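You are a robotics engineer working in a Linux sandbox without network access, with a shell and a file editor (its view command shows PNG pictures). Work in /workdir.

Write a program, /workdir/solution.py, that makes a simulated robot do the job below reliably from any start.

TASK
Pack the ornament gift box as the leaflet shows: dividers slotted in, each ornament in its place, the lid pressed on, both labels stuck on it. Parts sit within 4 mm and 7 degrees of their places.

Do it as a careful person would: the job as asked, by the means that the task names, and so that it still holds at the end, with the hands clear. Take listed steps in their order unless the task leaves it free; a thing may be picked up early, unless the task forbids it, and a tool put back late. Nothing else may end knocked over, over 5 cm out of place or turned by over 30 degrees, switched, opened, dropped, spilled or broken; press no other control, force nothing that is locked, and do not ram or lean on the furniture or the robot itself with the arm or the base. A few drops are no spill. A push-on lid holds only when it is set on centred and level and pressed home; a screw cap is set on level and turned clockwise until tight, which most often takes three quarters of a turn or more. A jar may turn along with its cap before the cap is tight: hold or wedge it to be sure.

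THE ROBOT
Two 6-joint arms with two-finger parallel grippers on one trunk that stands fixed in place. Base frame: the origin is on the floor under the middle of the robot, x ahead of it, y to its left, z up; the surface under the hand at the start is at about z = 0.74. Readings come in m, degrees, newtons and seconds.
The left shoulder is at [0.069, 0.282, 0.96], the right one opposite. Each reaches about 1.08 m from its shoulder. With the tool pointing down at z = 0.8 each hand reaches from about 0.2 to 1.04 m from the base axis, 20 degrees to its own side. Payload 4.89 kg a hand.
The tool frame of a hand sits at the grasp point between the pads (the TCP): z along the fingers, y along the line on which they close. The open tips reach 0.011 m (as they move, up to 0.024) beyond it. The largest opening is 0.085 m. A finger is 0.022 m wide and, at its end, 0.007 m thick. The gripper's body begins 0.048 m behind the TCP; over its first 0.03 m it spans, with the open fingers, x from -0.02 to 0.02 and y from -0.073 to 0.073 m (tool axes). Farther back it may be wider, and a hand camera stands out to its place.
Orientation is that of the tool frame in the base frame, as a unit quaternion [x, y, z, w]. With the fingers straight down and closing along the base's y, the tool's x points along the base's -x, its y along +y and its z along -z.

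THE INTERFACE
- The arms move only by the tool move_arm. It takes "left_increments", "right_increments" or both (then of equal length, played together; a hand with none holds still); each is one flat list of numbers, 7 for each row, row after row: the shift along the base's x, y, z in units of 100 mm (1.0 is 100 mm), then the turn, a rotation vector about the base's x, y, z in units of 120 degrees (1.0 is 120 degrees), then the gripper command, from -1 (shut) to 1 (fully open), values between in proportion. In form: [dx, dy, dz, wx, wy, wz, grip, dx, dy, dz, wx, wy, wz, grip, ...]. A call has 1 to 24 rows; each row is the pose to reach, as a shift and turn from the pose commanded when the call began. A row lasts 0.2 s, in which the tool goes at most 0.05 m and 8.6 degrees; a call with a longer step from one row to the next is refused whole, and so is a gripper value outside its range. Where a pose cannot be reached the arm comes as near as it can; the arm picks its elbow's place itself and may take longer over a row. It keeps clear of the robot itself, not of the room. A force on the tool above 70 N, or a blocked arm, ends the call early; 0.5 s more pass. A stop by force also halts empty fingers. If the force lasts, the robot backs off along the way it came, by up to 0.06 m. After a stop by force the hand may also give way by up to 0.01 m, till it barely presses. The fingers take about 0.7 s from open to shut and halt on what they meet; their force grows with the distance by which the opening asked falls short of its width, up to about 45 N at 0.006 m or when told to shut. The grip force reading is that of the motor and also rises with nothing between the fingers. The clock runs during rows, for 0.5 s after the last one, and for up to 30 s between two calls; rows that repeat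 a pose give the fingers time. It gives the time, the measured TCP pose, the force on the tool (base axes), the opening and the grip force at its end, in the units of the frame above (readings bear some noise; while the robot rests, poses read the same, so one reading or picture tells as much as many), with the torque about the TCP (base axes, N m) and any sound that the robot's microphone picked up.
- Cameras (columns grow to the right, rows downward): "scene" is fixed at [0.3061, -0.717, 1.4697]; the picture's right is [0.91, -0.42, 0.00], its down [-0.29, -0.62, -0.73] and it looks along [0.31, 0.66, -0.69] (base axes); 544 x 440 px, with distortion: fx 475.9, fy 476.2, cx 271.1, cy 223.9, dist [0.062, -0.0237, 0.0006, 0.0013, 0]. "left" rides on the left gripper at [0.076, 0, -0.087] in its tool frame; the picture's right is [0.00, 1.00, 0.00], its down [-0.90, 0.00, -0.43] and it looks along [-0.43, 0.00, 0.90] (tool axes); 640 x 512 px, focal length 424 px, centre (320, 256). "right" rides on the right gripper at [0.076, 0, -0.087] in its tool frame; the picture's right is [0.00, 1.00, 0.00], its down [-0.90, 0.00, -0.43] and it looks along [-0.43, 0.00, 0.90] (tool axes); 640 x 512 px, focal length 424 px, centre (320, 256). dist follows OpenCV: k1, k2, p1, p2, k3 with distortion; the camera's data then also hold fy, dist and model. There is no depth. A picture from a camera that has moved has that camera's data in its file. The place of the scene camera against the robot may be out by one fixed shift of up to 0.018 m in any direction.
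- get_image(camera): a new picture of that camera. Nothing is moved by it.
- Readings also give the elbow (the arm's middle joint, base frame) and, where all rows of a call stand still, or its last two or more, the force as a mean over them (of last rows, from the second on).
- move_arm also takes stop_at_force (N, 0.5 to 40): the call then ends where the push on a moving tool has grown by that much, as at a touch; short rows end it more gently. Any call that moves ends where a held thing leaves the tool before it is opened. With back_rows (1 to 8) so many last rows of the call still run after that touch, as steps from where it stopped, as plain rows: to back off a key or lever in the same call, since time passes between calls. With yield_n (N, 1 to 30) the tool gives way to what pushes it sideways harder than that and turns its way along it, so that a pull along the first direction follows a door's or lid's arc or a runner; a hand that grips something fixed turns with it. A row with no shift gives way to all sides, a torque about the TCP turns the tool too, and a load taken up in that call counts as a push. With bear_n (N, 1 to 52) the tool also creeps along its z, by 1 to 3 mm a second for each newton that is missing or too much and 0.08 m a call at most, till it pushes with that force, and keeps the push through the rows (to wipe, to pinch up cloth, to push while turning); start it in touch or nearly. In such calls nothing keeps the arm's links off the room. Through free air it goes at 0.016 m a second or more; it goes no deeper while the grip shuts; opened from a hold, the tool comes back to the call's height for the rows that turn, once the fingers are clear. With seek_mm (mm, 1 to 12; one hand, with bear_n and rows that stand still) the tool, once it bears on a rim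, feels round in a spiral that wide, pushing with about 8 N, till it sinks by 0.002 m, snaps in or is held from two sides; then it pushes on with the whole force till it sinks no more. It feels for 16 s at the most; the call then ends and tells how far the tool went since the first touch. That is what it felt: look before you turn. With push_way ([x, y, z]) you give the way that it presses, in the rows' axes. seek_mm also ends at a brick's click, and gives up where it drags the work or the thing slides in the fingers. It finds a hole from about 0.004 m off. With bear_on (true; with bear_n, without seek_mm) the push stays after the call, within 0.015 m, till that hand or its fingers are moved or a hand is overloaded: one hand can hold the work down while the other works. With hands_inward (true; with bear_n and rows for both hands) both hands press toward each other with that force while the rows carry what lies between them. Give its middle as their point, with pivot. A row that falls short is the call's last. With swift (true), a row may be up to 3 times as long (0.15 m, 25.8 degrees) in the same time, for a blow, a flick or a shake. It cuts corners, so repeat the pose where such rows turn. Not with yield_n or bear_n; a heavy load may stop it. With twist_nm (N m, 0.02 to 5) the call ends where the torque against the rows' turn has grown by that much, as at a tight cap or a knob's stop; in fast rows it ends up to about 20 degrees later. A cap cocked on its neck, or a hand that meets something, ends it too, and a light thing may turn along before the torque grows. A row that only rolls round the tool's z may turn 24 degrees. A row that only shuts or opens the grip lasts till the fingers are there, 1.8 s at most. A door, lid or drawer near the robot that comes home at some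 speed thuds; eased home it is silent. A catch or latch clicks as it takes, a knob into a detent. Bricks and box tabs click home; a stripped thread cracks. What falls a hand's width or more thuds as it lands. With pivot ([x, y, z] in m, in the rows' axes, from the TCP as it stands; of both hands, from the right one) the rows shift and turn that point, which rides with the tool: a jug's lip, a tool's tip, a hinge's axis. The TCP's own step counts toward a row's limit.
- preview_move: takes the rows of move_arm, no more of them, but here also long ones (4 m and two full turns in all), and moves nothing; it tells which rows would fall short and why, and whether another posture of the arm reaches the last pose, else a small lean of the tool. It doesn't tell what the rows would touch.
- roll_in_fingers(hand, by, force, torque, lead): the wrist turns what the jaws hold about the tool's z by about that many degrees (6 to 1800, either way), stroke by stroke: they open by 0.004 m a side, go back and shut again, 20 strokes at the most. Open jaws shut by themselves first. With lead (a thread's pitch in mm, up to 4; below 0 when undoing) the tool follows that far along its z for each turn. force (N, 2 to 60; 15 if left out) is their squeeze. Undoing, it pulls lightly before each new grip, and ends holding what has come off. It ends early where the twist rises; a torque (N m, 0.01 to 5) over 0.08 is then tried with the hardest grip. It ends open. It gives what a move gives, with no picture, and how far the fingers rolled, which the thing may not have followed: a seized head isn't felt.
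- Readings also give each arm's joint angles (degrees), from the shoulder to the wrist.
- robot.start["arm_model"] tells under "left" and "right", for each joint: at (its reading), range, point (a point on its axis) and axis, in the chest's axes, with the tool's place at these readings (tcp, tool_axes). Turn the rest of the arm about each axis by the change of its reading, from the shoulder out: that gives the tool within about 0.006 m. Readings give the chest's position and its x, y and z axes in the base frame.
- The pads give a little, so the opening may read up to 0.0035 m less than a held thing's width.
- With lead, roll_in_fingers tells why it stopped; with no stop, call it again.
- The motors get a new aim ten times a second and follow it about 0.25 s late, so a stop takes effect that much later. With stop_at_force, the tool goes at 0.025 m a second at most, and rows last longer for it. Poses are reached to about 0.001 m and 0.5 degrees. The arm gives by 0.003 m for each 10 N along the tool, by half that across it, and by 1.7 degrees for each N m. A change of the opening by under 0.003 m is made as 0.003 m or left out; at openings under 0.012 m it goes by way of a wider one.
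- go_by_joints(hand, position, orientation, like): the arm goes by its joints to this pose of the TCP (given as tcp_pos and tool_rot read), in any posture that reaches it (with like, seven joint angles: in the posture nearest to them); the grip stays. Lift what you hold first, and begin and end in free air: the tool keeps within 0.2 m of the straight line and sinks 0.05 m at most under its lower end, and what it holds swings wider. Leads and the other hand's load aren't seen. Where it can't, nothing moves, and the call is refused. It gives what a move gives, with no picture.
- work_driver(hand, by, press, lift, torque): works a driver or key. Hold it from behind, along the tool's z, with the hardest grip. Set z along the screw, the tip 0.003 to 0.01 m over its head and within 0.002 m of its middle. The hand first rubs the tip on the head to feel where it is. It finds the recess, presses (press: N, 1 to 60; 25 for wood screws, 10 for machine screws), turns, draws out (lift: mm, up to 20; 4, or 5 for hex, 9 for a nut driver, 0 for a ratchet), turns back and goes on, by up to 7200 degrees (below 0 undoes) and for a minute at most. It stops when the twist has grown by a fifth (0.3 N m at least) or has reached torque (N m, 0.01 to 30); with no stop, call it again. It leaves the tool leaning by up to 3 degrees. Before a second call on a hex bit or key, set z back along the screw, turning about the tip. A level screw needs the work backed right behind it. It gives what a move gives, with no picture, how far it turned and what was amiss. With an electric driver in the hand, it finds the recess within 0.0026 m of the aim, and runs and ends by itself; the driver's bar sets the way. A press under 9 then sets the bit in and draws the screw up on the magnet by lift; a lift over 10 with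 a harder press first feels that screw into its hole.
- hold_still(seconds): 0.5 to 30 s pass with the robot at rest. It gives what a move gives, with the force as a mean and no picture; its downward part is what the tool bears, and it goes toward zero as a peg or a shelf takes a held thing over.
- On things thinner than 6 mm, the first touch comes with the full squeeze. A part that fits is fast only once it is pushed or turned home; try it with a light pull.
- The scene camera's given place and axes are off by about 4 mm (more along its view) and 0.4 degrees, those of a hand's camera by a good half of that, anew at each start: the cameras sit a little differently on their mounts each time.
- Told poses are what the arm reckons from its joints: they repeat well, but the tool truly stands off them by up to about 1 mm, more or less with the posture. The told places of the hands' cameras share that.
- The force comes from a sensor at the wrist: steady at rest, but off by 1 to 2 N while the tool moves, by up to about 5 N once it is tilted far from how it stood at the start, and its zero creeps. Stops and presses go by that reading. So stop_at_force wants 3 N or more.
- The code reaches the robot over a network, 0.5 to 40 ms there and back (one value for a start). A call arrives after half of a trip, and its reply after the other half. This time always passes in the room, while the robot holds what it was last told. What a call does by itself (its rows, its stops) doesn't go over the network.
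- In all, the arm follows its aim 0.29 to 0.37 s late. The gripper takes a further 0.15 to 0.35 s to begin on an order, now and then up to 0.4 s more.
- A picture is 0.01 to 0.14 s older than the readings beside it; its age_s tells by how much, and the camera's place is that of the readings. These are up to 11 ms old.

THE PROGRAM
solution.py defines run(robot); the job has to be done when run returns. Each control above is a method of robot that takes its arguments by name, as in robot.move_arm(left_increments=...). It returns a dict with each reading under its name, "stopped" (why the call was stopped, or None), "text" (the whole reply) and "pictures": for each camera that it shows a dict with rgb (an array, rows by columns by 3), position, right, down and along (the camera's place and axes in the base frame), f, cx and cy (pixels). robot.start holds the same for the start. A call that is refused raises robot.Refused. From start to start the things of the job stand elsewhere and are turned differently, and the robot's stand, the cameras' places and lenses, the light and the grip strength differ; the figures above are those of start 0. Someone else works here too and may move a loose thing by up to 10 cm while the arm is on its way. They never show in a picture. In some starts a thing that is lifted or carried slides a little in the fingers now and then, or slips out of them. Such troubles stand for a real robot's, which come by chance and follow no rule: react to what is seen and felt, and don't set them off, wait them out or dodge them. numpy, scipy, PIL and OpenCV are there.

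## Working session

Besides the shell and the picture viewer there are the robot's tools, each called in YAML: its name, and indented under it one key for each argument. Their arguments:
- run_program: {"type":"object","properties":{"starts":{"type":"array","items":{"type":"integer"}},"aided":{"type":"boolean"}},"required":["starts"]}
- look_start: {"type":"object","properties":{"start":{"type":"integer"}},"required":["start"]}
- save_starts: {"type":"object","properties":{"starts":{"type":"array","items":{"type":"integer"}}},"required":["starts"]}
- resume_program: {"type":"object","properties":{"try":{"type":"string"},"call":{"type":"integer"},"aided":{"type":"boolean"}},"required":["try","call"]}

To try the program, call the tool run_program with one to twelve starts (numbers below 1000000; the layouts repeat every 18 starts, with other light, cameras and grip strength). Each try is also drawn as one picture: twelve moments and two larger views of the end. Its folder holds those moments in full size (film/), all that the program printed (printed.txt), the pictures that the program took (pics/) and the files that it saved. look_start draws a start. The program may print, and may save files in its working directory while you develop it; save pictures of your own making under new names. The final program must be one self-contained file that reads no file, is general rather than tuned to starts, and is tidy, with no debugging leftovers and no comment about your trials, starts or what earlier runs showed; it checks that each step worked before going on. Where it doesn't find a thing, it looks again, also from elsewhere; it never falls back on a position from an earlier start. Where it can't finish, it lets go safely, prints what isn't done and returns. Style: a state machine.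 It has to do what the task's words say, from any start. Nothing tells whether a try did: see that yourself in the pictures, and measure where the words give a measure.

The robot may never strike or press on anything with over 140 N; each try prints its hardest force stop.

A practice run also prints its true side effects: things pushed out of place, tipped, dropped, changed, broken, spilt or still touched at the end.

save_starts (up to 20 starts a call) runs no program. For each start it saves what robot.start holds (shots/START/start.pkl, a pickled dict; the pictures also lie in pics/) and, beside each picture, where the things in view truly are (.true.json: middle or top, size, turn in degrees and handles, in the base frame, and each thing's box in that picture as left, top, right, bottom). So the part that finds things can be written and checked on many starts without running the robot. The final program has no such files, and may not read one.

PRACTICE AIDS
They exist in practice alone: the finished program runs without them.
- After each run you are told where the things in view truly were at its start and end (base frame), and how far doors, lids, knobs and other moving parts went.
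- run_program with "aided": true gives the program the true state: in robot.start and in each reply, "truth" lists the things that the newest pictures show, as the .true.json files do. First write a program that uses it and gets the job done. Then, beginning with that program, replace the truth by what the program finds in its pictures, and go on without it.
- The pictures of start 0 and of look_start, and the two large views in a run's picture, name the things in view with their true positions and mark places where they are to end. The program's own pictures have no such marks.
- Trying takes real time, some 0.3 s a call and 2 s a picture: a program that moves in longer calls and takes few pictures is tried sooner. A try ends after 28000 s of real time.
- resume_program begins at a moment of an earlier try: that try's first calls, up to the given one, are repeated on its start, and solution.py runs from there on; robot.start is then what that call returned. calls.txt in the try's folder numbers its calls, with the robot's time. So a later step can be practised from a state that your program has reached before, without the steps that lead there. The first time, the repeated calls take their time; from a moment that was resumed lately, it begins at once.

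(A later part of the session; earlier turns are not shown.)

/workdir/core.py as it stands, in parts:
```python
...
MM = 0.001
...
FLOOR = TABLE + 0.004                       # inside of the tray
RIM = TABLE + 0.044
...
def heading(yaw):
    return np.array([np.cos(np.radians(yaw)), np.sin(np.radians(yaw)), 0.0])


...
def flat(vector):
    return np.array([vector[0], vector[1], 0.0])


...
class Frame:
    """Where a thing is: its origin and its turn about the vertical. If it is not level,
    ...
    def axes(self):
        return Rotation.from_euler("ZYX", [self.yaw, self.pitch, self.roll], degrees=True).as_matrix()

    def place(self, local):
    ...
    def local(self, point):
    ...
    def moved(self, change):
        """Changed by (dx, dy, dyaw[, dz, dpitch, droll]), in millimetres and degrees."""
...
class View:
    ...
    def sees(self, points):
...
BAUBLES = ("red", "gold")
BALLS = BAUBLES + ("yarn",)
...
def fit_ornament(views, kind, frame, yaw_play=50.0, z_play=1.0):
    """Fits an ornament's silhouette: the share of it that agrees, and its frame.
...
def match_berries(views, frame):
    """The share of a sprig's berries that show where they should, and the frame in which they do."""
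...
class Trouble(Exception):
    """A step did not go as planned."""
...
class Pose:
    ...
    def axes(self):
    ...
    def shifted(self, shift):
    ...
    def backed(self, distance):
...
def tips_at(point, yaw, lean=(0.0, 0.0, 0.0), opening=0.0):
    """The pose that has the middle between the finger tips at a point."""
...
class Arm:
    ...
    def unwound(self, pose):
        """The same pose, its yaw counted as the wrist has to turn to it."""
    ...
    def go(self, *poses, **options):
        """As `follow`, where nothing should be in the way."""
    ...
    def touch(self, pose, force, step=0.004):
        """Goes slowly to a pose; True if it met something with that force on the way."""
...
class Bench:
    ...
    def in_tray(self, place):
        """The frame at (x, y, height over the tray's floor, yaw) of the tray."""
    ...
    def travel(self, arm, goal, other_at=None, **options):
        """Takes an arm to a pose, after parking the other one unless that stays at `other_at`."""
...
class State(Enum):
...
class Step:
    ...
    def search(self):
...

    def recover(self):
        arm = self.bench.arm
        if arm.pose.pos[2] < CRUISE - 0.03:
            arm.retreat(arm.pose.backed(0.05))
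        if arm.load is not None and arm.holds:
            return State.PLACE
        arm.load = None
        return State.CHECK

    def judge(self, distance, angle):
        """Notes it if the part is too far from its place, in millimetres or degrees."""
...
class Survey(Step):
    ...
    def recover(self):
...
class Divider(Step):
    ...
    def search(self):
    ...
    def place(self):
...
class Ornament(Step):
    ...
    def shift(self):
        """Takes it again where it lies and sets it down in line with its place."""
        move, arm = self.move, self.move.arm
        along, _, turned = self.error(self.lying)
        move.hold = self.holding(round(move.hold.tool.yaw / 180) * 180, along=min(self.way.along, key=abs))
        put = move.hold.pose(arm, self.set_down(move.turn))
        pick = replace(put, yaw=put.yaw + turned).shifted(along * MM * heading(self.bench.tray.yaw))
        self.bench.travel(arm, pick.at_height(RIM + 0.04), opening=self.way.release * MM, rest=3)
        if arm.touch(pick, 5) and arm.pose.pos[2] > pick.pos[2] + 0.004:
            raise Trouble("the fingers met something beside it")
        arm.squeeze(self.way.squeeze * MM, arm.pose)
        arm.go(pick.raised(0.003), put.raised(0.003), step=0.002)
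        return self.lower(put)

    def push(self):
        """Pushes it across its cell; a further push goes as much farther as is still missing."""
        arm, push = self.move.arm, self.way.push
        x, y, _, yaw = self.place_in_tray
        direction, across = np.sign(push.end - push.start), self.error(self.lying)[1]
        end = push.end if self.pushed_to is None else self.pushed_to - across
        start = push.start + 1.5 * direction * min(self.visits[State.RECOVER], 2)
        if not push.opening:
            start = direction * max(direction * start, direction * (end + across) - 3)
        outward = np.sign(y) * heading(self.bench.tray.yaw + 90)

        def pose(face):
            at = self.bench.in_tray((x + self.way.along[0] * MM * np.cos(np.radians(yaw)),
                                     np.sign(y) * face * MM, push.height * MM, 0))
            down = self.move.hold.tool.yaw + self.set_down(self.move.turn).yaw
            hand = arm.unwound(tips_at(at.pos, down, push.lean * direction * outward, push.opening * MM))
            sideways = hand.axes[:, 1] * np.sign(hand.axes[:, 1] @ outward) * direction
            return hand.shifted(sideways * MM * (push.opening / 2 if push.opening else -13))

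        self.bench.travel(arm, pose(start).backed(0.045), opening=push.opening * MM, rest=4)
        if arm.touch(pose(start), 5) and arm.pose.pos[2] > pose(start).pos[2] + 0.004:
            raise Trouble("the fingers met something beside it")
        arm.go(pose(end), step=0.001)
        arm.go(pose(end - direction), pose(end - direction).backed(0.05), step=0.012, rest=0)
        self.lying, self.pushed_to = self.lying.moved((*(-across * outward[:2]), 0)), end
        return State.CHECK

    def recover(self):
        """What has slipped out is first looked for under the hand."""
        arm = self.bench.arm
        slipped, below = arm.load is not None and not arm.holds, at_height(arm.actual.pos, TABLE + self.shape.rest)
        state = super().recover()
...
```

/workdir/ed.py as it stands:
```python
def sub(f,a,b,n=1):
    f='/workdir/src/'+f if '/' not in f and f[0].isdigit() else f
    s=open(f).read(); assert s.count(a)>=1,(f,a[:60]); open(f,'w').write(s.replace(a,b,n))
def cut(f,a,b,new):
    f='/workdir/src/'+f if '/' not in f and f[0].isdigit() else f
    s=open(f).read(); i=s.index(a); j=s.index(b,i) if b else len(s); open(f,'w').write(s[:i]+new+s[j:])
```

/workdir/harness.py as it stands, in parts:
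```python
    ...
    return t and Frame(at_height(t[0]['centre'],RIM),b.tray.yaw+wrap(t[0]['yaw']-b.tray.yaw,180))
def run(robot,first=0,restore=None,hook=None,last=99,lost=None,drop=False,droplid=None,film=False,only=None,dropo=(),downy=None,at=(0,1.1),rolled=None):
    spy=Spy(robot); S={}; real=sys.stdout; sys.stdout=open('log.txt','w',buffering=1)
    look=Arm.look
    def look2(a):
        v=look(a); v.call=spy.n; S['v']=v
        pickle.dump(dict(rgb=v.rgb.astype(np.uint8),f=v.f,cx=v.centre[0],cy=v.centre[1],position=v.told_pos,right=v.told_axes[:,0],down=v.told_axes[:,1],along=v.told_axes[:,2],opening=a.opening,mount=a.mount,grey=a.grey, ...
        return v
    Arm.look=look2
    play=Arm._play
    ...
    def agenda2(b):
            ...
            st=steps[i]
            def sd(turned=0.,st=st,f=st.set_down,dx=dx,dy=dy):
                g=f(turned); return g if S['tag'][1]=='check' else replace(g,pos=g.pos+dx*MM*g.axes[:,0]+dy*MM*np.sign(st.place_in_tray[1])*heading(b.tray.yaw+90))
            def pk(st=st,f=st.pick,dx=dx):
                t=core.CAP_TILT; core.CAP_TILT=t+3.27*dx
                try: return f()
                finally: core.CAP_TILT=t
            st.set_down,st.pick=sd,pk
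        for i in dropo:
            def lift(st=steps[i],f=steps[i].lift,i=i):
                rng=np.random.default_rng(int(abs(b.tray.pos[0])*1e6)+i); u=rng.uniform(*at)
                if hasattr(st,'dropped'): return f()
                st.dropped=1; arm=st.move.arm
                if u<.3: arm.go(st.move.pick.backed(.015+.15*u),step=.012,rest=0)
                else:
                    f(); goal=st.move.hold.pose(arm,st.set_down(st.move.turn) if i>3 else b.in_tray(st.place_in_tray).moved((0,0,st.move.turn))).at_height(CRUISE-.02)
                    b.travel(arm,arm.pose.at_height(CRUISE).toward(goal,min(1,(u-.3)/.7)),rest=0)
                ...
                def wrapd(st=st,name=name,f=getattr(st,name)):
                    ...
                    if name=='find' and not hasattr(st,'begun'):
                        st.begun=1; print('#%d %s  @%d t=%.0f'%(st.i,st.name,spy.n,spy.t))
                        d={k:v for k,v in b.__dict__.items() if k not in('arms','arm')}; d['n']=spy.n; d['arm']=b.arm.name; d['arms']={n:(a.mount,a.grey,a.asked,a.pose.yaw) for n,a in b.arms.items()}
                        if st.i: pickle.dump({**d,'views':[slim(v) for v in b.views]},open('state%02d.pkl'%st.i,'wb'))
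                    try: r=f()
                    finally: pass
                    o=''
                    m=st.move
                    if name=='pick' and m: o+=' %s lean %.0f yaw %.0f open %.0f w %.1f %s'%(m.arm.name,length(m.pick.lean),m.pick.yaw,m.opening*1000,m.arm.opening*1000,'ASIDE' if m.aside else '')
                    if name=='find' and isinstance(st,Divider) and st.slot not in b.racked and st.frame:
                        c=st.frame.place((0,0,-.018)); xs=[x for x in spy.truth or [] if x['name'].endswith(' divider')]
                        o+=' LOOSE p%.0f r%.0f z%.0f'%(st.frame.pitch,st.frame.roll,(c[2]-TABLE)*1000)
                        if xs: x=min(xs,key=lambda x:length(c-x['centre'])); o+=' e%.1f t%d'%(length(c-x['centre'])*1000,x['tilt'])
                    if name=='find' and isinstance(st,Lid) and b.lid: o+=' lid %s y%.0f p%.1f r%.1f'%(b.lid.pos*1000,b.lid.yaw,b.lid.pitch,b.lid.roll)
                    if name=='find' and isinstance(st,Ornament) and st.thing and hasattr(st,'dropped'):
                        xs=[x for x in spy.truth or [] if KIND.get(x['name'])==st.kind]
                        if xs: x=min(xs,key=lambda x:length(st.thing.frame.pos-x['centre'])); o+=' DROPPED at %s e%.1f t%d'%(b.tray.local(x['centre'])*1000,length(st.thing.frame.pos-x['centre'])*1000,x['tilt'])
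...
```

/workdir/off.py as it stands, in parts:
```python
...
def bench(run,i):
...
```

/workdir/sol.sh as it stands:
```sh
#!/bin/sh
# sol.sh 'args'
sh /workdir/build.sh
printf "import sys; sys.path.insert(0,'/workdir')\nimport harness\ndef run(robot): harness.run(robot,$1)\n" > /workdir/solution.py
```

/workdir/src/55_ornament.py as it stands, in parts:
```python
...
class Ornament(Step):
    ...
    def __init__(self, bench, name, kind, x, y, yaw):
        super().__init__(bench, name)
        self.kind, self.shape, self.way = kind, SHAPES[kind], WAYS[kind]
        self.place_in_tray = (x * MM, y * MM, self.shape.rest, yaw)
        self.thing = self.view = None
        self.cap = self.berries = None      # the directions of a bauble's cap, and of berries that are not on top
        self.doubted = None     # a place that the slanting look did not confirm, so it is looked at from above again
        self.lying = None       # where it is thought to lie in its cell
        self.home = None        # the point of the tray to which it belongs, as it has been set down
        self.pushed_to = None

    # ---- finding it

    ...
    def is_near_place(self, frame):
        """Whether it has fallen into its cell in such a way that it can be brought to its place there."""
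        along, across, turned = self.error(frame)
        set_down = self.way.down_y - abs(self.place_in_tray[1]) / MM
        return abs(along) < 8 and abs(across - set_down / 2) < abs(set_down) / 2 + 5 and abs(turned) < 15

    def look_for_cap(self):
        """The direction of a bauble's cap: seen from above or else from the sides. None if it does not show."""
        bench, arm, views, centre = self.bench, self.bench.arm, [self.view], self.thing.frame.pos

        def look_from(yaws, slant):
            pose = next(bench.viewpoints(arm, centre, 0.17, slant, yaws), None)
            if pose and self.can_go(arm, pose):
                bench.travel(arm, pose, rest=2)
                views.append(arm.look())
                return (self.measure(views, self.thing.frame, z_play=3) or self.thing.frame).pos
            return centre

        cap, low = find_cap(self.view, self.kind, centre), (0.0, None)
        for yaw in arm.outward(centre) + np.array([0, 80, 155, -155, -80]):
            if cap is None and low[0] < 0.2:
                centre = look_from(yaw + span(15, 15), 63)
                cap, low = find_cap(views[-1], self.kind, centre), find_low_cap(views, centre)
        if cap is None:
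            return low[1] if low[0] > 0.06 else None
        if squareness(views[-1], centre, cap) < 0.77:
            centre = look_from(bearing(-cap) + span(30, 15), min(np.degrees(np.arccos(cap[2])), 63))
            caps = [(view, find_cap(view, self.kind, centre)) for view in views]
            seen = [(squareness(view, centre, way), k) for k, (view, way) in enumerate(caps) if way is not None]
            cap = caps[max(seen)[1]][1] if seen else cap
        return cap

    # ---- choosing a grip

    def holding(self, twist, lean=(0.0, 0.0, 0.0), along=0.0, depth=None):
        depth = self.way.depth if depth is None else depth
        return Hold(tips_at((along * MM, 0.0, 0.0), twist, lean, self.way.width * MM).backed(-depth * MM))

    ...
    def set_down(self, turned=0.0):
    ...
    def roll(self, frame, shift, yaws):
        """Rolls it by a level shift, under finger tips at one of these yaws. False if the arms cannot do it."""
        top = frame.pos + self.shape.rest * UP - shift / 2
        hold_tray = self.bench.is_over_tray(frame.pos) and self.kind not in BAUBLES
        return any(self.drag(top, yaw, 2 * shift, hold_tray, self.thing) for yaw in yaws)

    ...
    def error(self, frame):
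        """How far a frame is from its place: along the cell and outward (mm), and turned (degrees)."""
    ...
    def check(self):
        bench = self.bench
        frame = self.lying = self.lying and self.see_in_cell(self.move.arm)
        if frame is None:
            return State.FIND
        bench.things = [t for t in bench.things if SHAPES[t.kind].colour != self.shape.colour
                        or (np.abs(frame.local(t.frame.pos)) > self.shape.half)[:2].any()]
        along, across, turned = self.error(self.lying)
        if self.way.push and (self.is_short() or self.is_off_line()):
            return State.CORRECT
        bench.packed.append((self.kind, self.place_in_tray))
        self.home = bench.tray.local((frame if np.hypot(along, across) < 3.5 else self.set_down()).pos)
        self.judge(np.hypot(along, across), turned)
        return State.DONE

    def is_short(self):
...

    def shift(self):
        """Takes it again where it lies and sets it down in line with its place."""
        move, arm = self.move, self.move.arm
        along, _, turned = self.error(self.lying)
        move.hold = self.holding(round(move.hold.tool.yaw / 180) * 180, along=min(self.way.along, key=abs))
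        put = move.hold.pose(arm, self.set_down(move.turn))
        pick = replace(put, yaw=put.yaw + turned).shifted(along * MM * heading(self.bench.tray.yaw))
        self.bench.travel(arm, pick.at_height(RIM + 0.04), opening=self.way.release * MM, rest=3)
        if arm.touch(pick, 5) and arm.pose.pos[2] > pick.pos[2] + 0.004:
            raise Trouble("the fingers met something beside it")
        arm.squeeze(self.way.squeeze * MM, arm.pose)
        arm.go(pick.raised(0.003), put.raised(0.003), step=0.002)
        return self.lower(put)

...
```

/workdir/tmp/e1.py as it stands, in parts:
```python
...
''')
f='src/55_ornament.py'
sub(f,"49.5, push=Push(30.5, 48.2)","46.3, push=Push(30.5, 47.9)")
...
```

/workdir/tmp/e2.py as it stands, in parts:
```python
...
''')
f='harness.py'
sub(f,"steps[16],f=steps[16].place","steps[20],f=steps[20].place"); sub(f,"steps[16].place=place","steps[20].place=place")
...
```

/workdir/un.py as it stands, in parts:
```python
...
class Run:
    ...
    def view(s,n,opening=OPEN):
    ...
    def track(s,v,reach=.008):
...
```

```bash
cd /workdir && cat > tmp/st1.py <<'E'
import re,glob,numpy as np
np.set_printoptions(precision=1,suppress=True,linewidth=200)
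A={}
for f in glob.glob('runs/0[6-9]*/log.txt'):
    if int(f[5:8])<62 or int(f[5:8])==87: continue
    for blk in open(f).read().split('\n#')[1:]:
        k=next((k for k in ('cone','yarn','cinnamon','sprig') if k in blk.split('\n')[0]),None)
        ch=[l for l in blk.splitlines() if 'check>' in l and 'TRUE' in l]
        if k and len(ch)>=2 and 'check>done' in ch[-1]:
            g=lambda l,p:[float(x) for x in re.search(p+r' \[([^]]*)\]',l)[1].split()]
            A.setdefault(k,[]).append(g(ch[-2],'TRUE')+g(ch[-1],'TRUE')+g(ch[-1],' err')+[int(f[5:8]),len(ch)])
for k,v in A.items():
    v=np.array(v); v=v[v[:,9]>=(85 if k=='sprig' else 0)]; d=np.hypot(v[:,3],v[:,4]); print(k,len(v),'before sd',v[:,:3].std(0),'after mean',v[:,3:6].mean(0),'sd',v[:,3:6].std(0),'along change sd %.2f'%(v[:,3]-v[:,0]).std(),'est err',(v[:,6:9]-v[:,3:6]).mean(0),(v[:,6:9]-v[:,3:6]).std(0),'>2.5,3,3.5,4:',[(d>t).sum() for t in (2.5,3,3.5,4)])
    print(v[np.argsort(-d)[:5]])
E
python3 tmp/st1.py; python3 - <<'E'
import sys; sys.path.insert(0,'/workdir')
from un import *
for d,t,k,pl in (('102_start206',(662,-11,5),'sprig',(0,21.7,14)),('102_start209',(426,-63,175),'cone',(83.7,24.8,14.8))):
    r=Run(d,t)
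    for n in r.ns[30:]:
        v=r.view(n)
        if not v.sees(r.tray.pos[None])[0] or r.track(v)<.8: continue
        o=''
        for sg in (1,-1):
            b=max((fit_ornament([v],k,Frame(r.tray.place((sg*pl[0]*MM,sg*(pl[1]+y)*MM,FLOOR+pl[2]*MM-RIM)),r.tray.yaw+90-90*sg),z_play=.01) for y in (0,8)),key=lambda f:f[0])
            if k=='sprig' and b[0]>.5: b=match_berries([v],b[1])
            o+=' %s'%(r.tray.local(b[1].pos)[:2]*1000).round(1) if b[0]>.7 else ' -'
        if o!=' - -' and (k=='sprig' or n<260): print(d[-3:],n,o)
E
```

```text
cone 78 before sd [1.2 1.1 1.1] after mean [0.4 0.1 0. ] sd [1.1 0.8 1.3] along change sd 0.49 est err [-0.4  0.   0.9] [0.8 0.6 2.5] >2.5,3,3.5,4: [np.int64(1), np.int64(0), np.int64(0), np.int64(0)]
[[ 2.9  7.3 -4.   2.6 -0.5  1.  -0.5 -0.7 10.9 85.   3. ]
 [ 2.2  6.2  0.   2.4 -0.1 -2.   1.4 -0.8  4.9 62.   3. ]
 [ 2.1  6.7  0.   2.3  0.3  0.   1.8  0.4 -0.4 92.   2. ]
 [ 1.3  5.2  0.   1.3 -1.8  1.   0.3 -0.3  1.6 86.   2. ]
 [ 2.   7.4  0.   2.2  0.3 -1.   1.3  0.9 -2.8 92.   2. ]]
yarn 77 before sd [0.9 1.  0. ] after mean [ 0.5 -0.4  0. ] sd [1.1 1.  0. ] along change sd 0.90 est err [-0.1 -0.   0. ] [0.4 0.6 0. ] >2.5,3,3.5,4: [np.int64(6), np.int64(3), np.int64(1), np.int64(0)]
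[[ 2.1  8.1  0.   3.6 -0.2  0.   3.2 -1.   0.  92.   2. ]
 [-0.1  8.1  0.   2.6 -1.7  0.   2.6 -2.   0.  85.   2. ]
 [-1.1  6.4  0.  -0.2 -3.   0.   0.4 -2.5  0.  85.   2. ]
 [ 0.  10.2  0.   2.1 -1.9  0.   1.2 -1.3  0.  85.   2. ]
 [ 0.9 10.4  0.   2.  -1.9  0.   1.5 -1.3  0.  62.   2. ]]
cinnamon 78 before sd [0.9 1.4 0.5] after mean [ 0.4  0.7 -0. ] sd [0.9 1.  0.7] along change sd 0.49 est err [-0.2  0.1 -0. ] [0.6 0.4 0.4] >2.5,3,3.5,4: [np.int64(5), np.int64(2), np.int64(1), np.int64(1)]
[[  2.4  -5.5  -1.    3.    4.6   0.    2.7   4.2   0.2  62.    2. ]
 [ -1.5  -9.2   0.   -1.1   3.    0.   -1.3   2.8  -0.6  85.    2. ]
 [ -0.9 -10.4   0.   -1.1   2.6   0.   -1.1   1.8  -0.3  62.    2. ]
 [  0.9 -12.    0.    1.5   2.1  -1.    1.8   2.   -1.5  85.    2. ]
 [  1.6 -12.2   0.    1.7   1.9  -1.    2.    1.9  -0.4  86.    2. ]]
sprig 62 before sd [ 1.1  1.4 22.7] after mean [ 0.1  0.4 -2.9] sd [ 1.1  0.9 22.5] along change sd 0.37 est err [-0.1 -0.1  2. ] [ 0.5  0.4 22.6] >2.5,3,3.5,4: [np.int64(5), np.int64(1), np.int64(1), np.int64(1)]
[[   4.6   13.2 -180.     4.4    0.2 -179.     1.8    0.7   -0.4   85.     2. ]
 [  -1.8    9.6    1.    -2.2    2.     0.    -2.6    1.1   -0.8   92.     2. ]
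 [  -1.3    9.3    0.    -1.5    2.3    0.    -2.     1.6   -0.9   85.     2. ]
 [   2.     6.5    1.     2.5    0.5    1.     1.7   -0.3   -0.8   86.     2. ]
 [   1.     6.3    0.     1.     2.3    0.     1.1    1.6   -0.6   92.     2. ]]
206 444  [ 1.4 31.5] [ 1.6 31.8]
206 451  [ 2.  23.3] [ 1.5 23.4]
206 472  [ 1.7 23.5] [ -0.1 -27.2]
206 479  [ 1.5 23.2] [  0.1 -21.5]
206 481  [ 1.9 23.3] [  0.4 -21.5]
206 483  [ 1.8 23.3] -
206 485  [ 1.9 23.1] [  0.2 -21.5]
206 487  [ 1.5 23.4] [  0.5 -21.6]
209 171  [78.7 31.8] -
209 183  [83.8 32.4] -
209 189  [83.7 25.7] -
209 209  [85.8 26.1] [-84.7 -32.3]
209 216  [85.7 26.1] [-85.  -25.6]
209 235  [84.5 25.7] [-91.3 -25.9]
209 242  [84.  23.6] [-92.1 -26. ]
209 248  [84.1 22.1] [-91.8 -28.1]
```

```bash
cd /workdir && cp -r src tmp/src_102 && cat > tmp/e10.py <<'E'
import sys; sys.path.insert(0,'/workdir')
from ed import *
f='src/55_ornament.py'
s=open(f).read()
a=s.index('        along, across, turned = self.error(self.lying)\n        if self.way.push and (self.is_short()')
b=s.index('    def shift(self):')
s=s[:a]+'''        along, across, turned = self.error(frame)
        self.remedy = self.choose_remedy(along, across, turned)
        if self.remedy:
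            return State.CORRECT
        bench.packed.append((self.kind, self.place_in_tray))
        self.home = bench.tray.local((frame if np.hypot(along, across) < 3.5 else self.set_down()).pos)
        self.judge(np.hypot(along, across), turned)
        return State.DONE

    def choose_remedy(self, along, across, turned):
        """The method that mends these errors; None if they are small, or if nothing more can be done."""
        push, tries = self.way.push, self.visits[State.CORRECT]
        if push is None or tries > 8:
            return None
        room_for_fingers = abs(across + abs(self.place_in_tray[1]) / MM - self.way.down_y) < 3
        if room_for_fingers and (abs(along) > (2.2 if self.remedy == self.shift else 1.6) or abs(turned) > 6):
            return self.shift
        if across * np.sign(push.start - push.end) > 1.8:
            return self.push
        if self.kind in BALLS and np.hypot(along, across) > 3 and tries < 6:
            return self.roll_back
        return None

    def correct(self):
        return self.remedy()

    def roll_back(self):
        """Rolls a ball that has gone astray under the push back to where it was set down."""
        shift = flat(self.set_down().pos - self.lying.pos)
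        if not self.roll(self.lying, shift, [self.bench.tray.yaw + 90]):
            raise Trouble("no arm can roll it")
        self.lying, self.pushed_to = replace(self.lying, pos=self.lying.pos + shift), None
        return State.CHECK

'''+s[b:]
open(f,'w').write(s)
sub(f,"        self.pushed_to = None\n\n    # ---- finding it","        self.remedy = self.pushed_to = None\n\n    # ---- finding it")
sub(f,"self.kind not in BAUBLES\n        return any(self.drag","self.kind not in BALLS\n        return any(self.drag")
sub('harness.py',"rolled=None):","rolled=None,astray=()):")
sub('harness.py',"        for i in dropo:","""        for i in astray:
            def cr(*a,st=steps[i],f=steps[i].choose_remedy):
                r=f(*a)
                if r is None and not hasattr(st,'forced'): st.forced=1; return st.roll_back
                return r
            steps[i].choose_remedy=cr
        for i in dropo:""")
sub('harness.py',"                    if name=='pick' and m:","                    if name=='correct' and getattr(st,'remedy',None): o+=' '+st.remedy.__name__\n                    if name=='pick' and m:")
E
python3 tmp/e10.py && sh sol.sh "only=(0,1,2,3,6,7),astray=(6,7)" && python3 -c "import core"
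```

```text
(no output)
```

run_program:
  starts: [204,98,99,100,101]
  aided: true

```text
start 204: the program ran to its end; ended at 493 s after 232 calls; force stops 0; side effects: none; picture: runs/103_start204/film.png
truly, at the start (base frame, m): large kraft tray middle [0.63, -0.041, 0.762], turned -10.0 degrees; long divider middle [0.838, -0.016, 0.764], turned -90.0 degrees; short divider middle [0.872, -0.016, 0.764], turned -90.0 degrees; short divider middle [0.906, -0.016, 0.764], turned -90.0 degrees; red bauble middle [0.571, 0.378, 0.76], turned 68.0 degrees; red bauble middle [0.657, 0.098, 0.76], turned 83.0 degrees; gold bauble middle [0.706, 0.23, 0.764], turned -105.0 degrees; gold bauble middle [0.502, 0.184, 0.76], turned -94.0 degrees; red yarn ball middle [0.761, 0.09, 0.756], turned -51.0 degrees; red yarn ball middle [0.559, 0.272, 0.756], turned -1.0 degrees; gilded pine cone middle [0.773, 0.32, 0.759], turned 180.0 degrees; gilded pine cone middle [0.773, 0.2, 0.759], turned 0.0 degrees; berry sprig middle [0.858, 0.456, 0.754], turned -62.0 degrees; cinnamon bundle middle [0.842, 0.33, 0.756], turned -92.0 degrees; berry sprig middle [0.828, 0.198, 0.758], turned 0.0 degrees; cinnamon bundle middle [0.993, 0.295, 0.752], turned 132.0 degrees
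truly, at the end (base frame, m): large kraft tray middle [0.63, -0.042, 0.762], turned -10.0 degrees; long divider middle [0.631, -0.042, 0.762], turned 170.0 degrees; short divider middle [0.574, -0.033, 0.762], turned -100.0 degrees; short divider middle [0.687, -0.052, 0.762], turned -99.0 degrees; red bauble middle [0.657, 0.098, 0.76], turned 83.0 degrees; gold bauble middle [0.706, 0.23, 0.764], turned -105.0 degrees; red yarn ball middle [0.552, -0.004, 0.761], turned -75.0 degrees; red yarn ball middle [0.701, -0.096, 0.76], turned 28.0 degrees; gilded pine cone middle [0.773, 0.32, 0.759], turned 180.0 degrees; gilded pine cone middle [0.773, 0.2, 0.759], turned 0.0 degrees; berry sprig middle [0.858, 0.456, 0.754], turned -62.0 degrees; cinnamon bundle middle [0.842, 0.33, 0.756], turned -92.0 degrees; berry sprig middle [0.828, 0.198, 0.758], turned 0.0 degrees; cinnamon bundle middle [0.993, 0.295, 0.752], turned 132.0 degrees; striped price label middle [0.626, -0.24, 0.78], turned 27.0 degrees; plain caution label middle [0.655, -0.298, 0.78], turned 27.0 degrees
Not done: the second yarn ball (the fingers met something beside it)
calls 232 pics 47 t 492.7

start 98: the program ran to its end; ended at 392 s after 194 calls; force stops 0; side effects: none; picture: runs/103_start98/film.png
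truly, at the start (base frame, m): large kraft tray middle [0.662, -0.011, 0.762], turned 5.0 degrees; long divider middle [0.829, -0.058, 0.764], turned -79.0 degrees; short divider middle [0.862, -0.052, 0.764], turned -79.0 degrees; short divider middle [0.896, -0.045, 0.764], turned -79.0 degrees; red bauble middle [0.995, 0.304, 0.76], turned -84.0 degrees; red bauble middle [0.746, 0.421, 0.76], turned -143.0 degrees; gold bauble middle [0.46, 0.214, 0.76], turned 66.0 degrees; gold bauble middle [0.592, 0.231, 0.76], turned 51.0 degrees; red yarn ball middle [0.892, 0.118, 0.756], turned -155.0 degrees; red yarn ball middle [0.488, 0.34, 0.756], turned -113.0 degrees; gilded pine cone middle [0.773, 0.32, 0.759], turned 180.0 degrees; gilded pine cone middle [0.773, 0.2, 0.759], turned 0.0 degrees; berry sprig middle [0.828, 0.324, 0.758], turned 0.0 degrees; cinnamon bundle middle [1.004, 0.39, 0.752], turned 144.0 degrees; berry sprig middle [0.573, 0.432, 0.754], turned -12.0 degrees; cinnamon bundle middle [0.917, 0.214, 0.756], turned 178.0 degrees
truly, at the end (base frame, m): large kraft tray middle [0.66, -0.013, 0.762], turned 5.0 degrees; long divider middle [0.66, -0.013, 0.762], turned -175.0 degrees; short divider middle [0.717, -0.008, 0.762], turned -84.0 degrees; short divider middle [0.603, -0.018, 0.762], turned -85.0 degrees; red bauble middle [0.995, 0.304, 0.76], turned -84.0 degrees; red bauble middle [0.746, 0.421, 0.76], turned -143.0 degrees; gold bauble middle [0.46, 0.214, 0.76], turned 66.0 degrees; gold bauble middle [0.592, 0.231, 0.76], turned 51.0 degrees; red yarn ball middle [0.745, -0.03, 0.76], turned -131.0 degrees; red yarn ball middle [0.575, 0.005, 0.76], turned -88.0 degrees; gilded pine cone middle [0.773, 0.32, 0.759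], turned 180.0 degrees; gilded pine cone middle [0.773, 0.2, 0.759], turned 0.0 degrees; berry sprig middle [0.828, 0.324, 0.758], turned 0.0 degrees; cinnamon bundle middle [1.004, 0.39, 0.752], turned 144.0 degrees; berry sprig middle [0.573, 0.432, 0.754], turned -12.0 degrees; cinnamon bundle middle [0.917, 0.214, 0.756], turned 178.0 degrees
The box is packed.
calls 194 pics 41 t 391.5

start 99: the program ran to its end; ended at 419 s after 209 calls; force stops 0; side effects: none; picture: runs/103_start99/film.png
truly, at the start (base frame, m): large kraft tray middle [0.579, -0.052, 0.762], turned 3.0 degrees; long divider middle [0.774, -0.123, 0.764], turned -108.0 degrees; short divider middle [0.806, -0.133, 0.764], turned -108.0 degrees; short divider middle [0.839, -0.143, 0.764], turned -108.0 degrees; red bauble middle [0.586, 0.366, 0.764], turned -52.0 degrees; red bauble middle [0.85, 0.432, 0.76], turned -161.0 degrees; gold bauble middle [0.624, 0.152, 0.76], turned 83.0 degrees; gold bauble middle [0.496, 0.169, 0.76], turned -129.0 degrees; red yarn ball middle [0.748, 0.091, 0.756], turned -80.0 degrees; red yarn ball middle [0.589, 0.167, 0.76], turned -90.0 degrees; gilded pine cone middle [0.723, 0.32, 0.759], turned 180.0 degrees; gilded pine cone middle [0.723, 0.2, 0.759], turned 0.0 degrees; berry sprig middle [0.914, 0.316, 0.754], turned -24.0 degrees; cinnamon bundle middle [0.787, 0.323, 0.756], turned -74.0 degrees; berry sprig middle [0.778, 0.198, 0.758], turned 0.0 degrees; cinnamon bundle middle [0.837, 0.197, 0.756], turned -90.0 degrees
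truly, at the end (base frame, m): large kraft tray middle [0.578, -0.054, 0.762], turned 3.0 degrees; long divider middle [0.579, -0.054, 0.762], turned -177.0 degrees; short divider middle [0.636, -0.051, 0.762], turned -87.0 degrees; short divider middle [0.521, -0.057, 0.762], turned -88.0 degrees; red bauble middle [0.586, 0.366, 0.764], turned -52.0 degrees; red bauble middle [0.85, 0.432, 0.76], turned -161.0 degrees; gold bauble middle [0.624, 0.152, 0.76], turned 84.0 degrees; gold bauble middle [0.496, 0.169, 0.76], turned -129.0 degrees; red yarn ball middle [0.492, -0.033, 0.76], turned -57.0 degrees; red yarn ball middle [0.664, -0.075, 0.761], turned -65.0 degrees; gilded pine cone middle [0.723, 0.319, 0.76], turned 180.0 degrees; gilded pine cone middle [0.723, 0.199, 0.76], turned 0.0 degrees; berry sprig middle [0.914, 0.316, 0.754], turned -24.0 degrees; cinnamon bundle middle [0.787, 0.323, 0.756], turned -74.0 degrees; berry sprig middle [0.778, 0.198, 0.758], turned 0.0 degrees; cinnamon bundle middle [0.837, 0.197, 0.756], turned -90.0 degrees
The box is packed.
calls 209 pics 43 t 418.5

start 100: the program ran to its end; ended at 461 s after 218 calls; force stops 0; side effects: none; picture: runs/103_start100/film.png
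truly, at the start (base frame, m): large kraft tray middle [0.525, -0.004, 0.762], turned 124.0 degrees; long divider middle [0.814, 0.046, 0.764], turned -111.0 degrees; short divider middle [0.846, 0.034, 0.764], turned -111.0 degrees; short divider middle [0.878, 0.022, 0.764], turned -111.0 degrees; red bauble middle [0.514, 0.184, 0.76], turned -7.0 degrees; red bauble middle [0.738, -0.014, 0.76], turned 80.0 degrees; gold bauble middle [0.907, 0.21, 0.764], turned -176.0 degrees; gold bauble middle [0.729, 0.133, 0.76], turned 116.0 degrees; red yarn ball middle [0.849, 0.233, 0.76], turned 60.0 degrees; red yarn ball middle [1.006, 0.402, 0.756], turned 176.0 degrees; gilded pine cone middle [0.773, 0.37, 0.759], turned 180.0 degrees; gilded pine cone middle [0.773, 0.25, 0.759], turned 0.0 degrees; berry sprig middle [0.775, 0.462, 0.757], turned -170.0 degrees; cinnamon bundle middle [0.624, 0.433, 0.756], turned -2.0 degrees; berry sprig middle [1.003, 0.325, 0.754], turned -111.0 degrees; cinnamon bundle middle [0.926, 0.47, 0.752], turned -163.0 degrees
truly, at the end (base frame, m): large kraft tray middle [0.526, -0.005, 0.762], turned 125.0 degrees; long divider middle [0.526, -0.005, 0.762], turned -55.0 degrees; short divider middle [0.493, 0.042, 0.762], turned -145.0 degrees; red bauble middle [0.514, 0.184, 0.76], turned -7.0 degrees; red bauble middle [0.738, -0.014, 0.76], turned 80.0 degrees; gold bauble middle [0.907, 0.21, 0.764], turned -176.0 degrees; gold bauble middle [0.729, 0.133, 0.76], turned 116.0 degrees; red yarn ball middle [0.5, 0.077, 0.76], turned 19.0 degrees; red yarn ball middle [0.554, -0.089, 0.761], turned -104.0 degrees; gilded pine cone middle [0.773, 0.25, 0.76], turned 0.0 degrees; berry sprig middle [1.003, 0.325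, 0.754], turned -111.0 degrees; cinnamon bundle middle [0.926, 0.47, 0.752], turned -163.0 degrees; striped price label middle [0.615, -0.238, 0.78], turned 23.0 degrees; plain caution label middle [0.639, -0.297, 0.78], turned 23.0 degrees; clear rosette lid middle [0.84, -0.296, 0.766], turned -88.0 degrees
The box is packed.
calls 218 pics 44 t 461.4

start 101: the program ran to its end; ended at 454 s after 227 calls; force stops 0; side effects: none; picture: runs/103_start101/film.png
truly, at the start (base frame, m): large kraft tray middle [0.426, -0.063, 0.762], turned 175.0 degrees; long divider middle [0.667, -0.069, 0.764], turned -70.0 degrees; short divider middle [0.699, -0.058, 0.764], turned -70.0 degrees; short divider middle [0.731, -0.046, 0.764], turned -70.0 degrees; red bauble middle [0.413, 0.112, 0.76], turned -166.0 degrees; red bauble middle [0.532, 0.163, 0.764], turned -172.0 degrees; gold bauble middle [0.514, 0.446, 0.76], turned -75.0 degrees; gold bauble middle [0.353, 0.32, 0.76], turned 82.0 degrees; red yarn ball middle [0.532, 0.071, 0.756], turned 90.0 degrees; red yarn ball middle [0.354, 0.173, 0.756], turned -77.0 degrees; gilded pine cone middle [0.623, 0.32, 0.759], turned 180.0 degrees; gilded pine cone middle [0.623, 0.2, 0.759], turned 0.0 degrees; berry sprig middle [0.678, 0.324, 0.758], turned 0.0 degrees; cinnamon bundle middle [0.764, 0.305, 0.756], turned -137.0 degrees; berry sprig middle [0.622, 0.07, 0.754], turned -92.0 degrees; cinnamon bundle middle [0.742, 0.162, 0.756], turned 122.0 degrees
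truly, at the end (base frame, m): large kraft tray middle [0.422, -0.063, 0.762], turned 176.0 degrees; long divider middle [0.422, -0.063, 0.762], turned 176.0 degrees; short divider middle [0.365, -0.058, 0.762], turned -94.0 degrees; short divider middle [0.479, -0.067, 0.762], turned -94.0 degrees; red bauble middle [0.413, 0.112, 0.76], turned -166.0 degrees; red yarn ball middle [0.34, -0.031, 0.76], turned 38.0 degrees; red yarn ball middle [0.504, -0.093, 0.76], turned -43.0 degrees; berry sprig middle [0.622, 0.07, 0.754], turned -92.0 degrees; cinnamon bundle middle [0.742, 0.162, 0.756], turned 122.0 degrees; striped price label middle [0.45, -0.254, 0.78], turned 7.0 degrees; plain caution label middle [0.457, -0.318, 0.78], turned 7.0 degrees; clear rosette lid middle [0.668, -0.33, 0.766], turned -98.0 degrees; label dispenser middle [0.478, -0.283, 0.76], turned -83.0 degrees; stock card middle [0.615, 0.26, 0.744], turned -90.0 degrees
The box is packed.
calls 227 pics 44 t 454.4
```

```bash
cd /workdir && for s in 204 98 99 100 101; do echo $s; sed -n '/^#6/,$p' runs/103_start$s/log.txt | grep -v 'find>pick\|place>\|pick>place' | sed 's/cpu [0-9]* //; s/trayerr \[[^]]*\]//; s/tilt.*//' | cut -c1-110; done
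```

```text
204
#6 the first yarn ball  @126 t=254
   check>correct @144 err [1. 9. 0.]  TRUE [1.2 8.9 0. ] 
   correct>check @148 push
   check>correct @150 err [ 1.9 -0.5  0. ]  TRUE [ 1.6 -0.3  0. ] 
   correct>check @154 roll_back
   check>correct @156 err [-1.8  8.5  0. ]  TRUE [-3.   8.6  0. ] 
   correct>check @164 shift
   check>correct @166 err [0.2 8.7 0. ]  TRUE [-0.   8.1  0. ] 
   correct>check @170 push
   check>done @172 err [-0.9 -0.2  0. ] seen 0.9 0.0  TRUE [-1.6 -0.7  0. ] 
#7 the second yarn ball  @172 t=352
   check>correct @191 err [0.2 9.5 0. ]  TRUE [0.8 9.3 0. ] 
   correct>check @195 push
   check>correct @197 err [1.6 0.7 0. ]  TRUE [2.4 0.4 0. ] 
   correct>check @202 roll_back
   check>correct @204 err [ 4.3 16.6  0. ]  TRUE [ 4.7 16.1  0. ] 
the second yarn ball: the fingers met something beside it
   recover>check @207 cpu 0
   check>correct @209 err [ 4.4 16.1  0. ]  TRUE [ 4.7 16.1  0. ] 
the second yarn ball: the fingers met something beside it
   recover>check @212 cpu 0
   check>correct @214 err [ 4.4 16.1  0. ]  TRUE [ 4.9 15.1  0. ] 
the second yarn ball: the fingers met something beside it
   recover>check @217 cpu 0
   check>correct @219 err [ 4.4 16.   0. ]  TRUE [ 4.7 16.1  0. ] 
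the second yarn ball: the fingers met something beside it
   recover>check @222 cpu 0
   check>correct @224 err [ 4.5 15.9  0. ]  TRUE [ 4.7 16.1  0. ] 
the second yarn ball: the fingers met something beside it
   recover>check @227 cpu 0
   check>correct @229 err [ 4.5 15.9  0. ]  TRUE [ 4.7 16.1  0. ] 
the second yarn ball: the fingers met something beside it
Not done: the second yarn ball (the fingers met something beside it)
calls 232 pics 47 t 492.7
98
#6 the first yarn ball  @126 t=245
   check>correct @145 err [0.5 8.5 0. ]  TRUE [0.4 8.7 0. ] 
   correct>check @149 push
   check>correct @151 err [0.2 0.1 0. ]  TRUE [ 0.2 -0.4  0. ] 
   correct>check @155 roll_back
   check>correct @157 err [0.9 8.  0. ]  TRUE [0.5 7.7 0. ] 
   correct>check @161 push
   check>done @163 err [-0.3 -0.3  0. ] seen 0.4 0.0  TRUE [-0.8 -0.5  0. ] 
#7 the second yarn ball  @163 t=327
   check>correct @181 err [-0.1  8.9  0. ]  TRUE [-0.4  8.7  0. ] 
   correct>check @185 push
   check>correct @187 err [0.5 1.1 0. ]  TRUE [0.9 0.5 0. ] 
   correct>check @191 roll_back
   check>done @193 err [0.7 1.3 0. ] seen 1.4 0.0  TRUE [0.9 0.5 0. ] 
The box is packed.
calls 194 pics 41 t 391.5
99
#6 the first yarn ball  @125 t=239
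   check>correct @144 err [-0.   9.6  0. ]  TRUE [-0.7 10.6  0. ] 
   correct>check @148 push
   check>correct @150 err [0.5 0.3 0. ]  TRUE [-0.2  0.6  0. ] 
   correct>check @154 roll_back
   check>correct @156 err [0.9 8.7 0. ]  TRUE [0.4 8.7 0. ] 
   correct>check @160 push
   check>done @162 err [1.7 0.5 0. ] seen 1.8 0.0  TRUE [0.8 0.7 0. ] 
#7 the second yarn ball  @162 t=319
   check>correct @180 err [-0.8  9.7  0. ]  TRUE [-0.3  9.7  0. ] 
   correct>check @184 push
   check>correct @186 err [-1.7 -1.   0. ]  TRUE [-1.8 -0.3  0. ] 
   correct>check @190 roll_back
   check>correct @192 err [5.9 7.  0. ]  TRUE [5.6 7.3 0. ] 
   correct>check @200 shift
   check>correct @202 err [-0.2  8.5  0. ]  TRUE [-0.4  8.7  0. ] 
   correct>check @206 push
   check>done @208 err [-1.1 -0.1  0. ] seen 1.1 0.0  TRUE [-0.8  0.7  0. ] 
The box is packed.
calls 209 pics 43 t 418.5
100
#6 the first yarn ball  @125 t=250
   check>correct @145 err [0.2 8.7 0. ]  TRUE [1.  8.4 0. ] 
   correct>check @149 push
   check>correct @151 err [ 0.6 -0.9  0. ]  TRUE [ 0.7 -0.2  0. ] 
   correct>check @155 roll_back
   check>correct @157 err [-1.  12.4  0. ]  TRUE [-0.4 12.3  0. ] 
   correct>check @161 push
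   check>done @163 err [-1.2  0.7  0. ] seen 1.4 0.0  TRUE [-0.7  0.1  0. ] 
#7 the second yarn ball  @163 t=335
   pick>set_aside @173 left lean 12 yaw 0 open 49 w 24.8 ASIDE
   set_aside>find @178 cpu 0
   check>correct @199 err [-0.4  8.4  0. ]  TRUE [-1.   8.4  0. ] 
   correct>check @203 push
   check>correct @205 err [-0.4 -0.3  0. ]  TRUE [0.5 0.7 0. ] 
   correct>check @209 roll_back
   check>correct @211 err [ 0.1 11.2  0. ]  TRUE [ 0.8 11.5  0. ] 
   correct>check @215 push
   check>done @217 err [-0.1 -0.6  0. ] seen 0.6 0.0  TRUE [-0.9  0.4  0. ] 
The box is packed.
calls 218 pics 44 t 461.4
101
#6 the first yarn ball  @125 t=244
   check>correct @144 err [0.6 9.1 0. ]  TRUE [1.2 7.9 0. ] 
   correct>check @148 push
   check>correct @150 err [-0.3 -0.7  0. ]  TRUE [ 0.3 -2.1  0. ] 
   correct>check @154 roll_back
   check>correct @156 err [2.1 6.9 0. ]  TRUE [2.  5.8 0. ] 
   correct>check @164 shift
   check>correct @166 err [0.  8.6 0. ]  TRUE [0.3 9.  0. ] 
   correct>check @170 push
   check>done @172 err [0.2 0.4 0. ] seen 0.4 0.0  TRUE [0.6 0.9 0. ] 
#7 the second yarn ball  @172 t=338
      ! 183 stopped in row 1 (left hand): the held thing left the tool; the commanded pose is now the  w 25.2
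   check>correct @194 err [-0.9  7.6  0. ]  TRUE [-1.1  6.9  0. ] 
   correct>check @198 push
   check>correct @200 err [-0.4 -0.9  0. ]  TRUE [-0.4 -1.1  0. ] 
   correct>check @205 roll_back
   check>correct @208 err [ 3.  10.3  0. ]  TRUE [ 2.6 10.2  0. ] 
      ! 211 stopped in row 2 (left hand): the held thing left the tool; the commanded pose is now the  w 30.3
      ! 212 stopped in row 2 (left hand): the held thing left the tool; the commanded pose is now the  w 27.4
   correct>check @218 shift
   check>correct @220 err [0.2 8.4 0. ]  TRUE [0.4 9.5 0. ] 
   correct>check @224 push
   check>done @226 err [-0.  -0.9  0. ] seen 0.9 0.0  TRUE [ 0.1 -0.6  0. ] 
The box is packed.
calls 227 pics 44 t 454.4
```

```bash
cd /workdir && cat > tmp/e11.py <<'E'
import sys; sys.path.insert(0,'/workdir')
from ed import *
f='src/55_ornament.py'
s=open(f).read()
a=s.index('    def choose_remedy'); b=s.index('    def correct(self):\n        return self.remedy()')
s=s[:a]+'''    def behind(self, across):
        """How much farther from its place it lies than where it is set down, in millimetres."""
        push = self.way.push
        return (across + abs(self.place_in_tray[1]) / MM - self.way.down_y) * np.sign(push.start - push.end)

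    def choose_remedy(self, along, across, turned):
        """The method that mends these errors; None if they are small, or if nothing more can be done."""
        push, tries = self.way.push, self.visits[State.CORRECT]
        if push is None or tries > 8:
            return None
        room_for_fingers = not self.way.drop and -3 < self.behind(across) < 13
        if room_for_fingers and (self.behind(across) > 3 or abs(along) > 2.2 or abs(turned) > 6) and tries < 6:
            return self.shift
        if across * np.sign(push.start - push.end) > 1.8:
            return self.push
        if self.kind in BALLS and np.hypot(along, across) > 3 and tries < 5:
            return self.roll_back
        return None

'''+s[b:]
open(f,'w').write(s)
sub(f,'''        along, _, turned = self.error(self.lying)
        move.hold''','''        along, across, turned = self.error(self.lying)
        move.hold''')
sub(f,'''        pick = replace(put, yaw=put.yaw + turned).shifted(along * MM * heading(self.bench.tray.yaw))
''','''        offset = self.bench.tray.local(self.lying.pos) - self.bench.tray.local(self.set_down().pos)
        pick = replace(put, yaw=put.yaw + turned).shifted(
            self.bench.tray.axes @ (offset * (1, self.behind(across) > 0, 0)))
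''')
sub(f,"        along, across, turned = self.error(self.lying)\n        move.hold","        _, across, turned = self.error(self.lying)\n        move.hold")
s=open(f).read()
a=s.index('    def push(self):'); b=s.index('    def recover(self):\n        """What has slipped')
s=s[:a]+'''    def push(self):
        """Pushes it across its cell, at a slant if it is off line; a further push goes as much farther as is missing."""
        arm, push = self.move.arm, self.way.push
        x, y, _, yaw = self.place_in_tray
        direction, (along, across, _) = np.sign(push.end - push.start), self.error(self.lying)
        end = push.end if self.pushed_to is None else self.pushed_to - across
        start = push.start + 1.5 * direction * min(self.visits[State.RECOVER], 2)
        if not push.opening:
            start = direction * max(direction * start, direction * (end + across) - 3)
        meets = np.clip(end + across, *sorted((start, end)))
        remaining = np.sign(along) * max(abs(along) - 0.4 * abs(across), 0.0)
        outward = np.sign(y) * heading(self.bench.tray.yaw + 90)

        def pose(face, off_line):
            at = self.bench.in_tray((x + (off_line + self.way.along[0] * np.cos(np.radians(yaw))) * MM,
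                                     np.sign(y) * face * MM, push.height * MM, 0))
            down = self.move.hold.tool.yaw + self.set_down(self.move.turn).yaw
            hand = arm.unwound(tips_at(at.pos, down, push.lean * direction * outward, push.opening * MM))
            sideways = hand.axes[:, 1] * np.sign(hand.axes[:, 1] @ outward) * direction
            return hand.shifted(sideways * MM * (push.opening / 2 if push.opening else -13))

        first, last = pose(start, along), pose(end - direction, remaining)
        self.bench.travel(arm, first.backed(0.045), opening=push.opening * MM, rest=4)
        if arm.touch(first, 5) and arm.pose.pos[2] > first.pos[2] + 0.004:
            raise Trouble("the fingers met something beside it")
        arm.go(pose(meets, along), pose(end, remaining), step=0.001)
        arm.go(last, last.backed(0.05), step=0.012, rest=0)
        self.lying, self.pushed_to = self.lying.moved((*(-across * outward[:2]), 0)), end
        return State.CHECK

'''+s[b:]
s=s.replace('"""Pushes it across its cell, at a slant if it is off line; a further push goes as much farther as is missing."""','"""Pushes it across its cell, at a slant if it is off line; a further push makes up what is still missing."""')
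open(f,'w').write(s)
sub('harness.py',"return g if S['tag'][1]=='check' else replace(g,pos=","return g if S['tag'][1] not in('pick','place') else replace(g,pos=")
E
python3 tmp/e11.py && sh sol.sh "only=(0,1,2,3,4,5,6,7,12,13,14,15),astray=(7,),rolled={4:(1.5,0),5:(0,4.5),6:(-1.5,0),12:(1.5,0),13:(0,-5),14:(3,0),15:(-3,0)}" && python3 -c "import core"; awk 'length>120' core.py; sed -n '/    def go(/,/    def touch/p' src/30_arm.py; sed -n '/def moved/,/^$/p' src/10_geometry.py
```

```text
    def go(self, *poses, **options):
        """As `follow`, where nothing should be in the way."""
        stopped = self.follow(*poses, **options)
        if not stopped and self.distance(self.pose) > 0.002:
            stopped = self.follow(self.pose)
        if not stopped and self.distance(self.pose) > 0.002:
            self.pose = self.actual
            stopped = self.follow(poses[-1], step=0.01)
        if stopped:
            raise Trouble(f"the {self.name} arm {stopped.split(';')[0]}")
        if self.distance(self.pose) > 0.004:
            self.pose = self.actual
            raise Trouble(f"the {self.name} arm fell short")

    def retreat(self, pose, step=0.015):
        """Goes toward a pose for as far as that is in range, whatever it meets."""
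        self.follow(*itertools.takewhile(self.joints, steps_between(self.pose, pose, step, 7.5)), step=step)

    def touch(self, pose, force, step=0.004):
    def moved(self, change):
        """Changed by (dx, dy, dyaw[, dz, dpitch, droll]), in millimetres and degrees."""
        dx, dy, dyaw, dz, dpitch, droll = np.r_[change, np.zeros(6 - len(change))]
        return Frame(self.pos + MM * np.array([dx, dy, dz]), self.yaw + dyaw, self.pitch + dpitch, self.roll + droll)
```

```bash
cd /workdir && grep -A6 '^def steps_between' core.py
```

```text
def steps_between(start, end, step, angle):
    """Poses from after `start` to `end`, no farther apart than that step and angle."""
    change = np.degrees(Rotation.from_matrix(end.axes @ start.axes.T).magnitude())
    count = int(max(length(end.pos - start.pos) / step, max(change, abs(end.yaw - start.yaw)) / angle)) + 1
    return [start.toward(end, (k + 1) / count) for k in range(count)]
```

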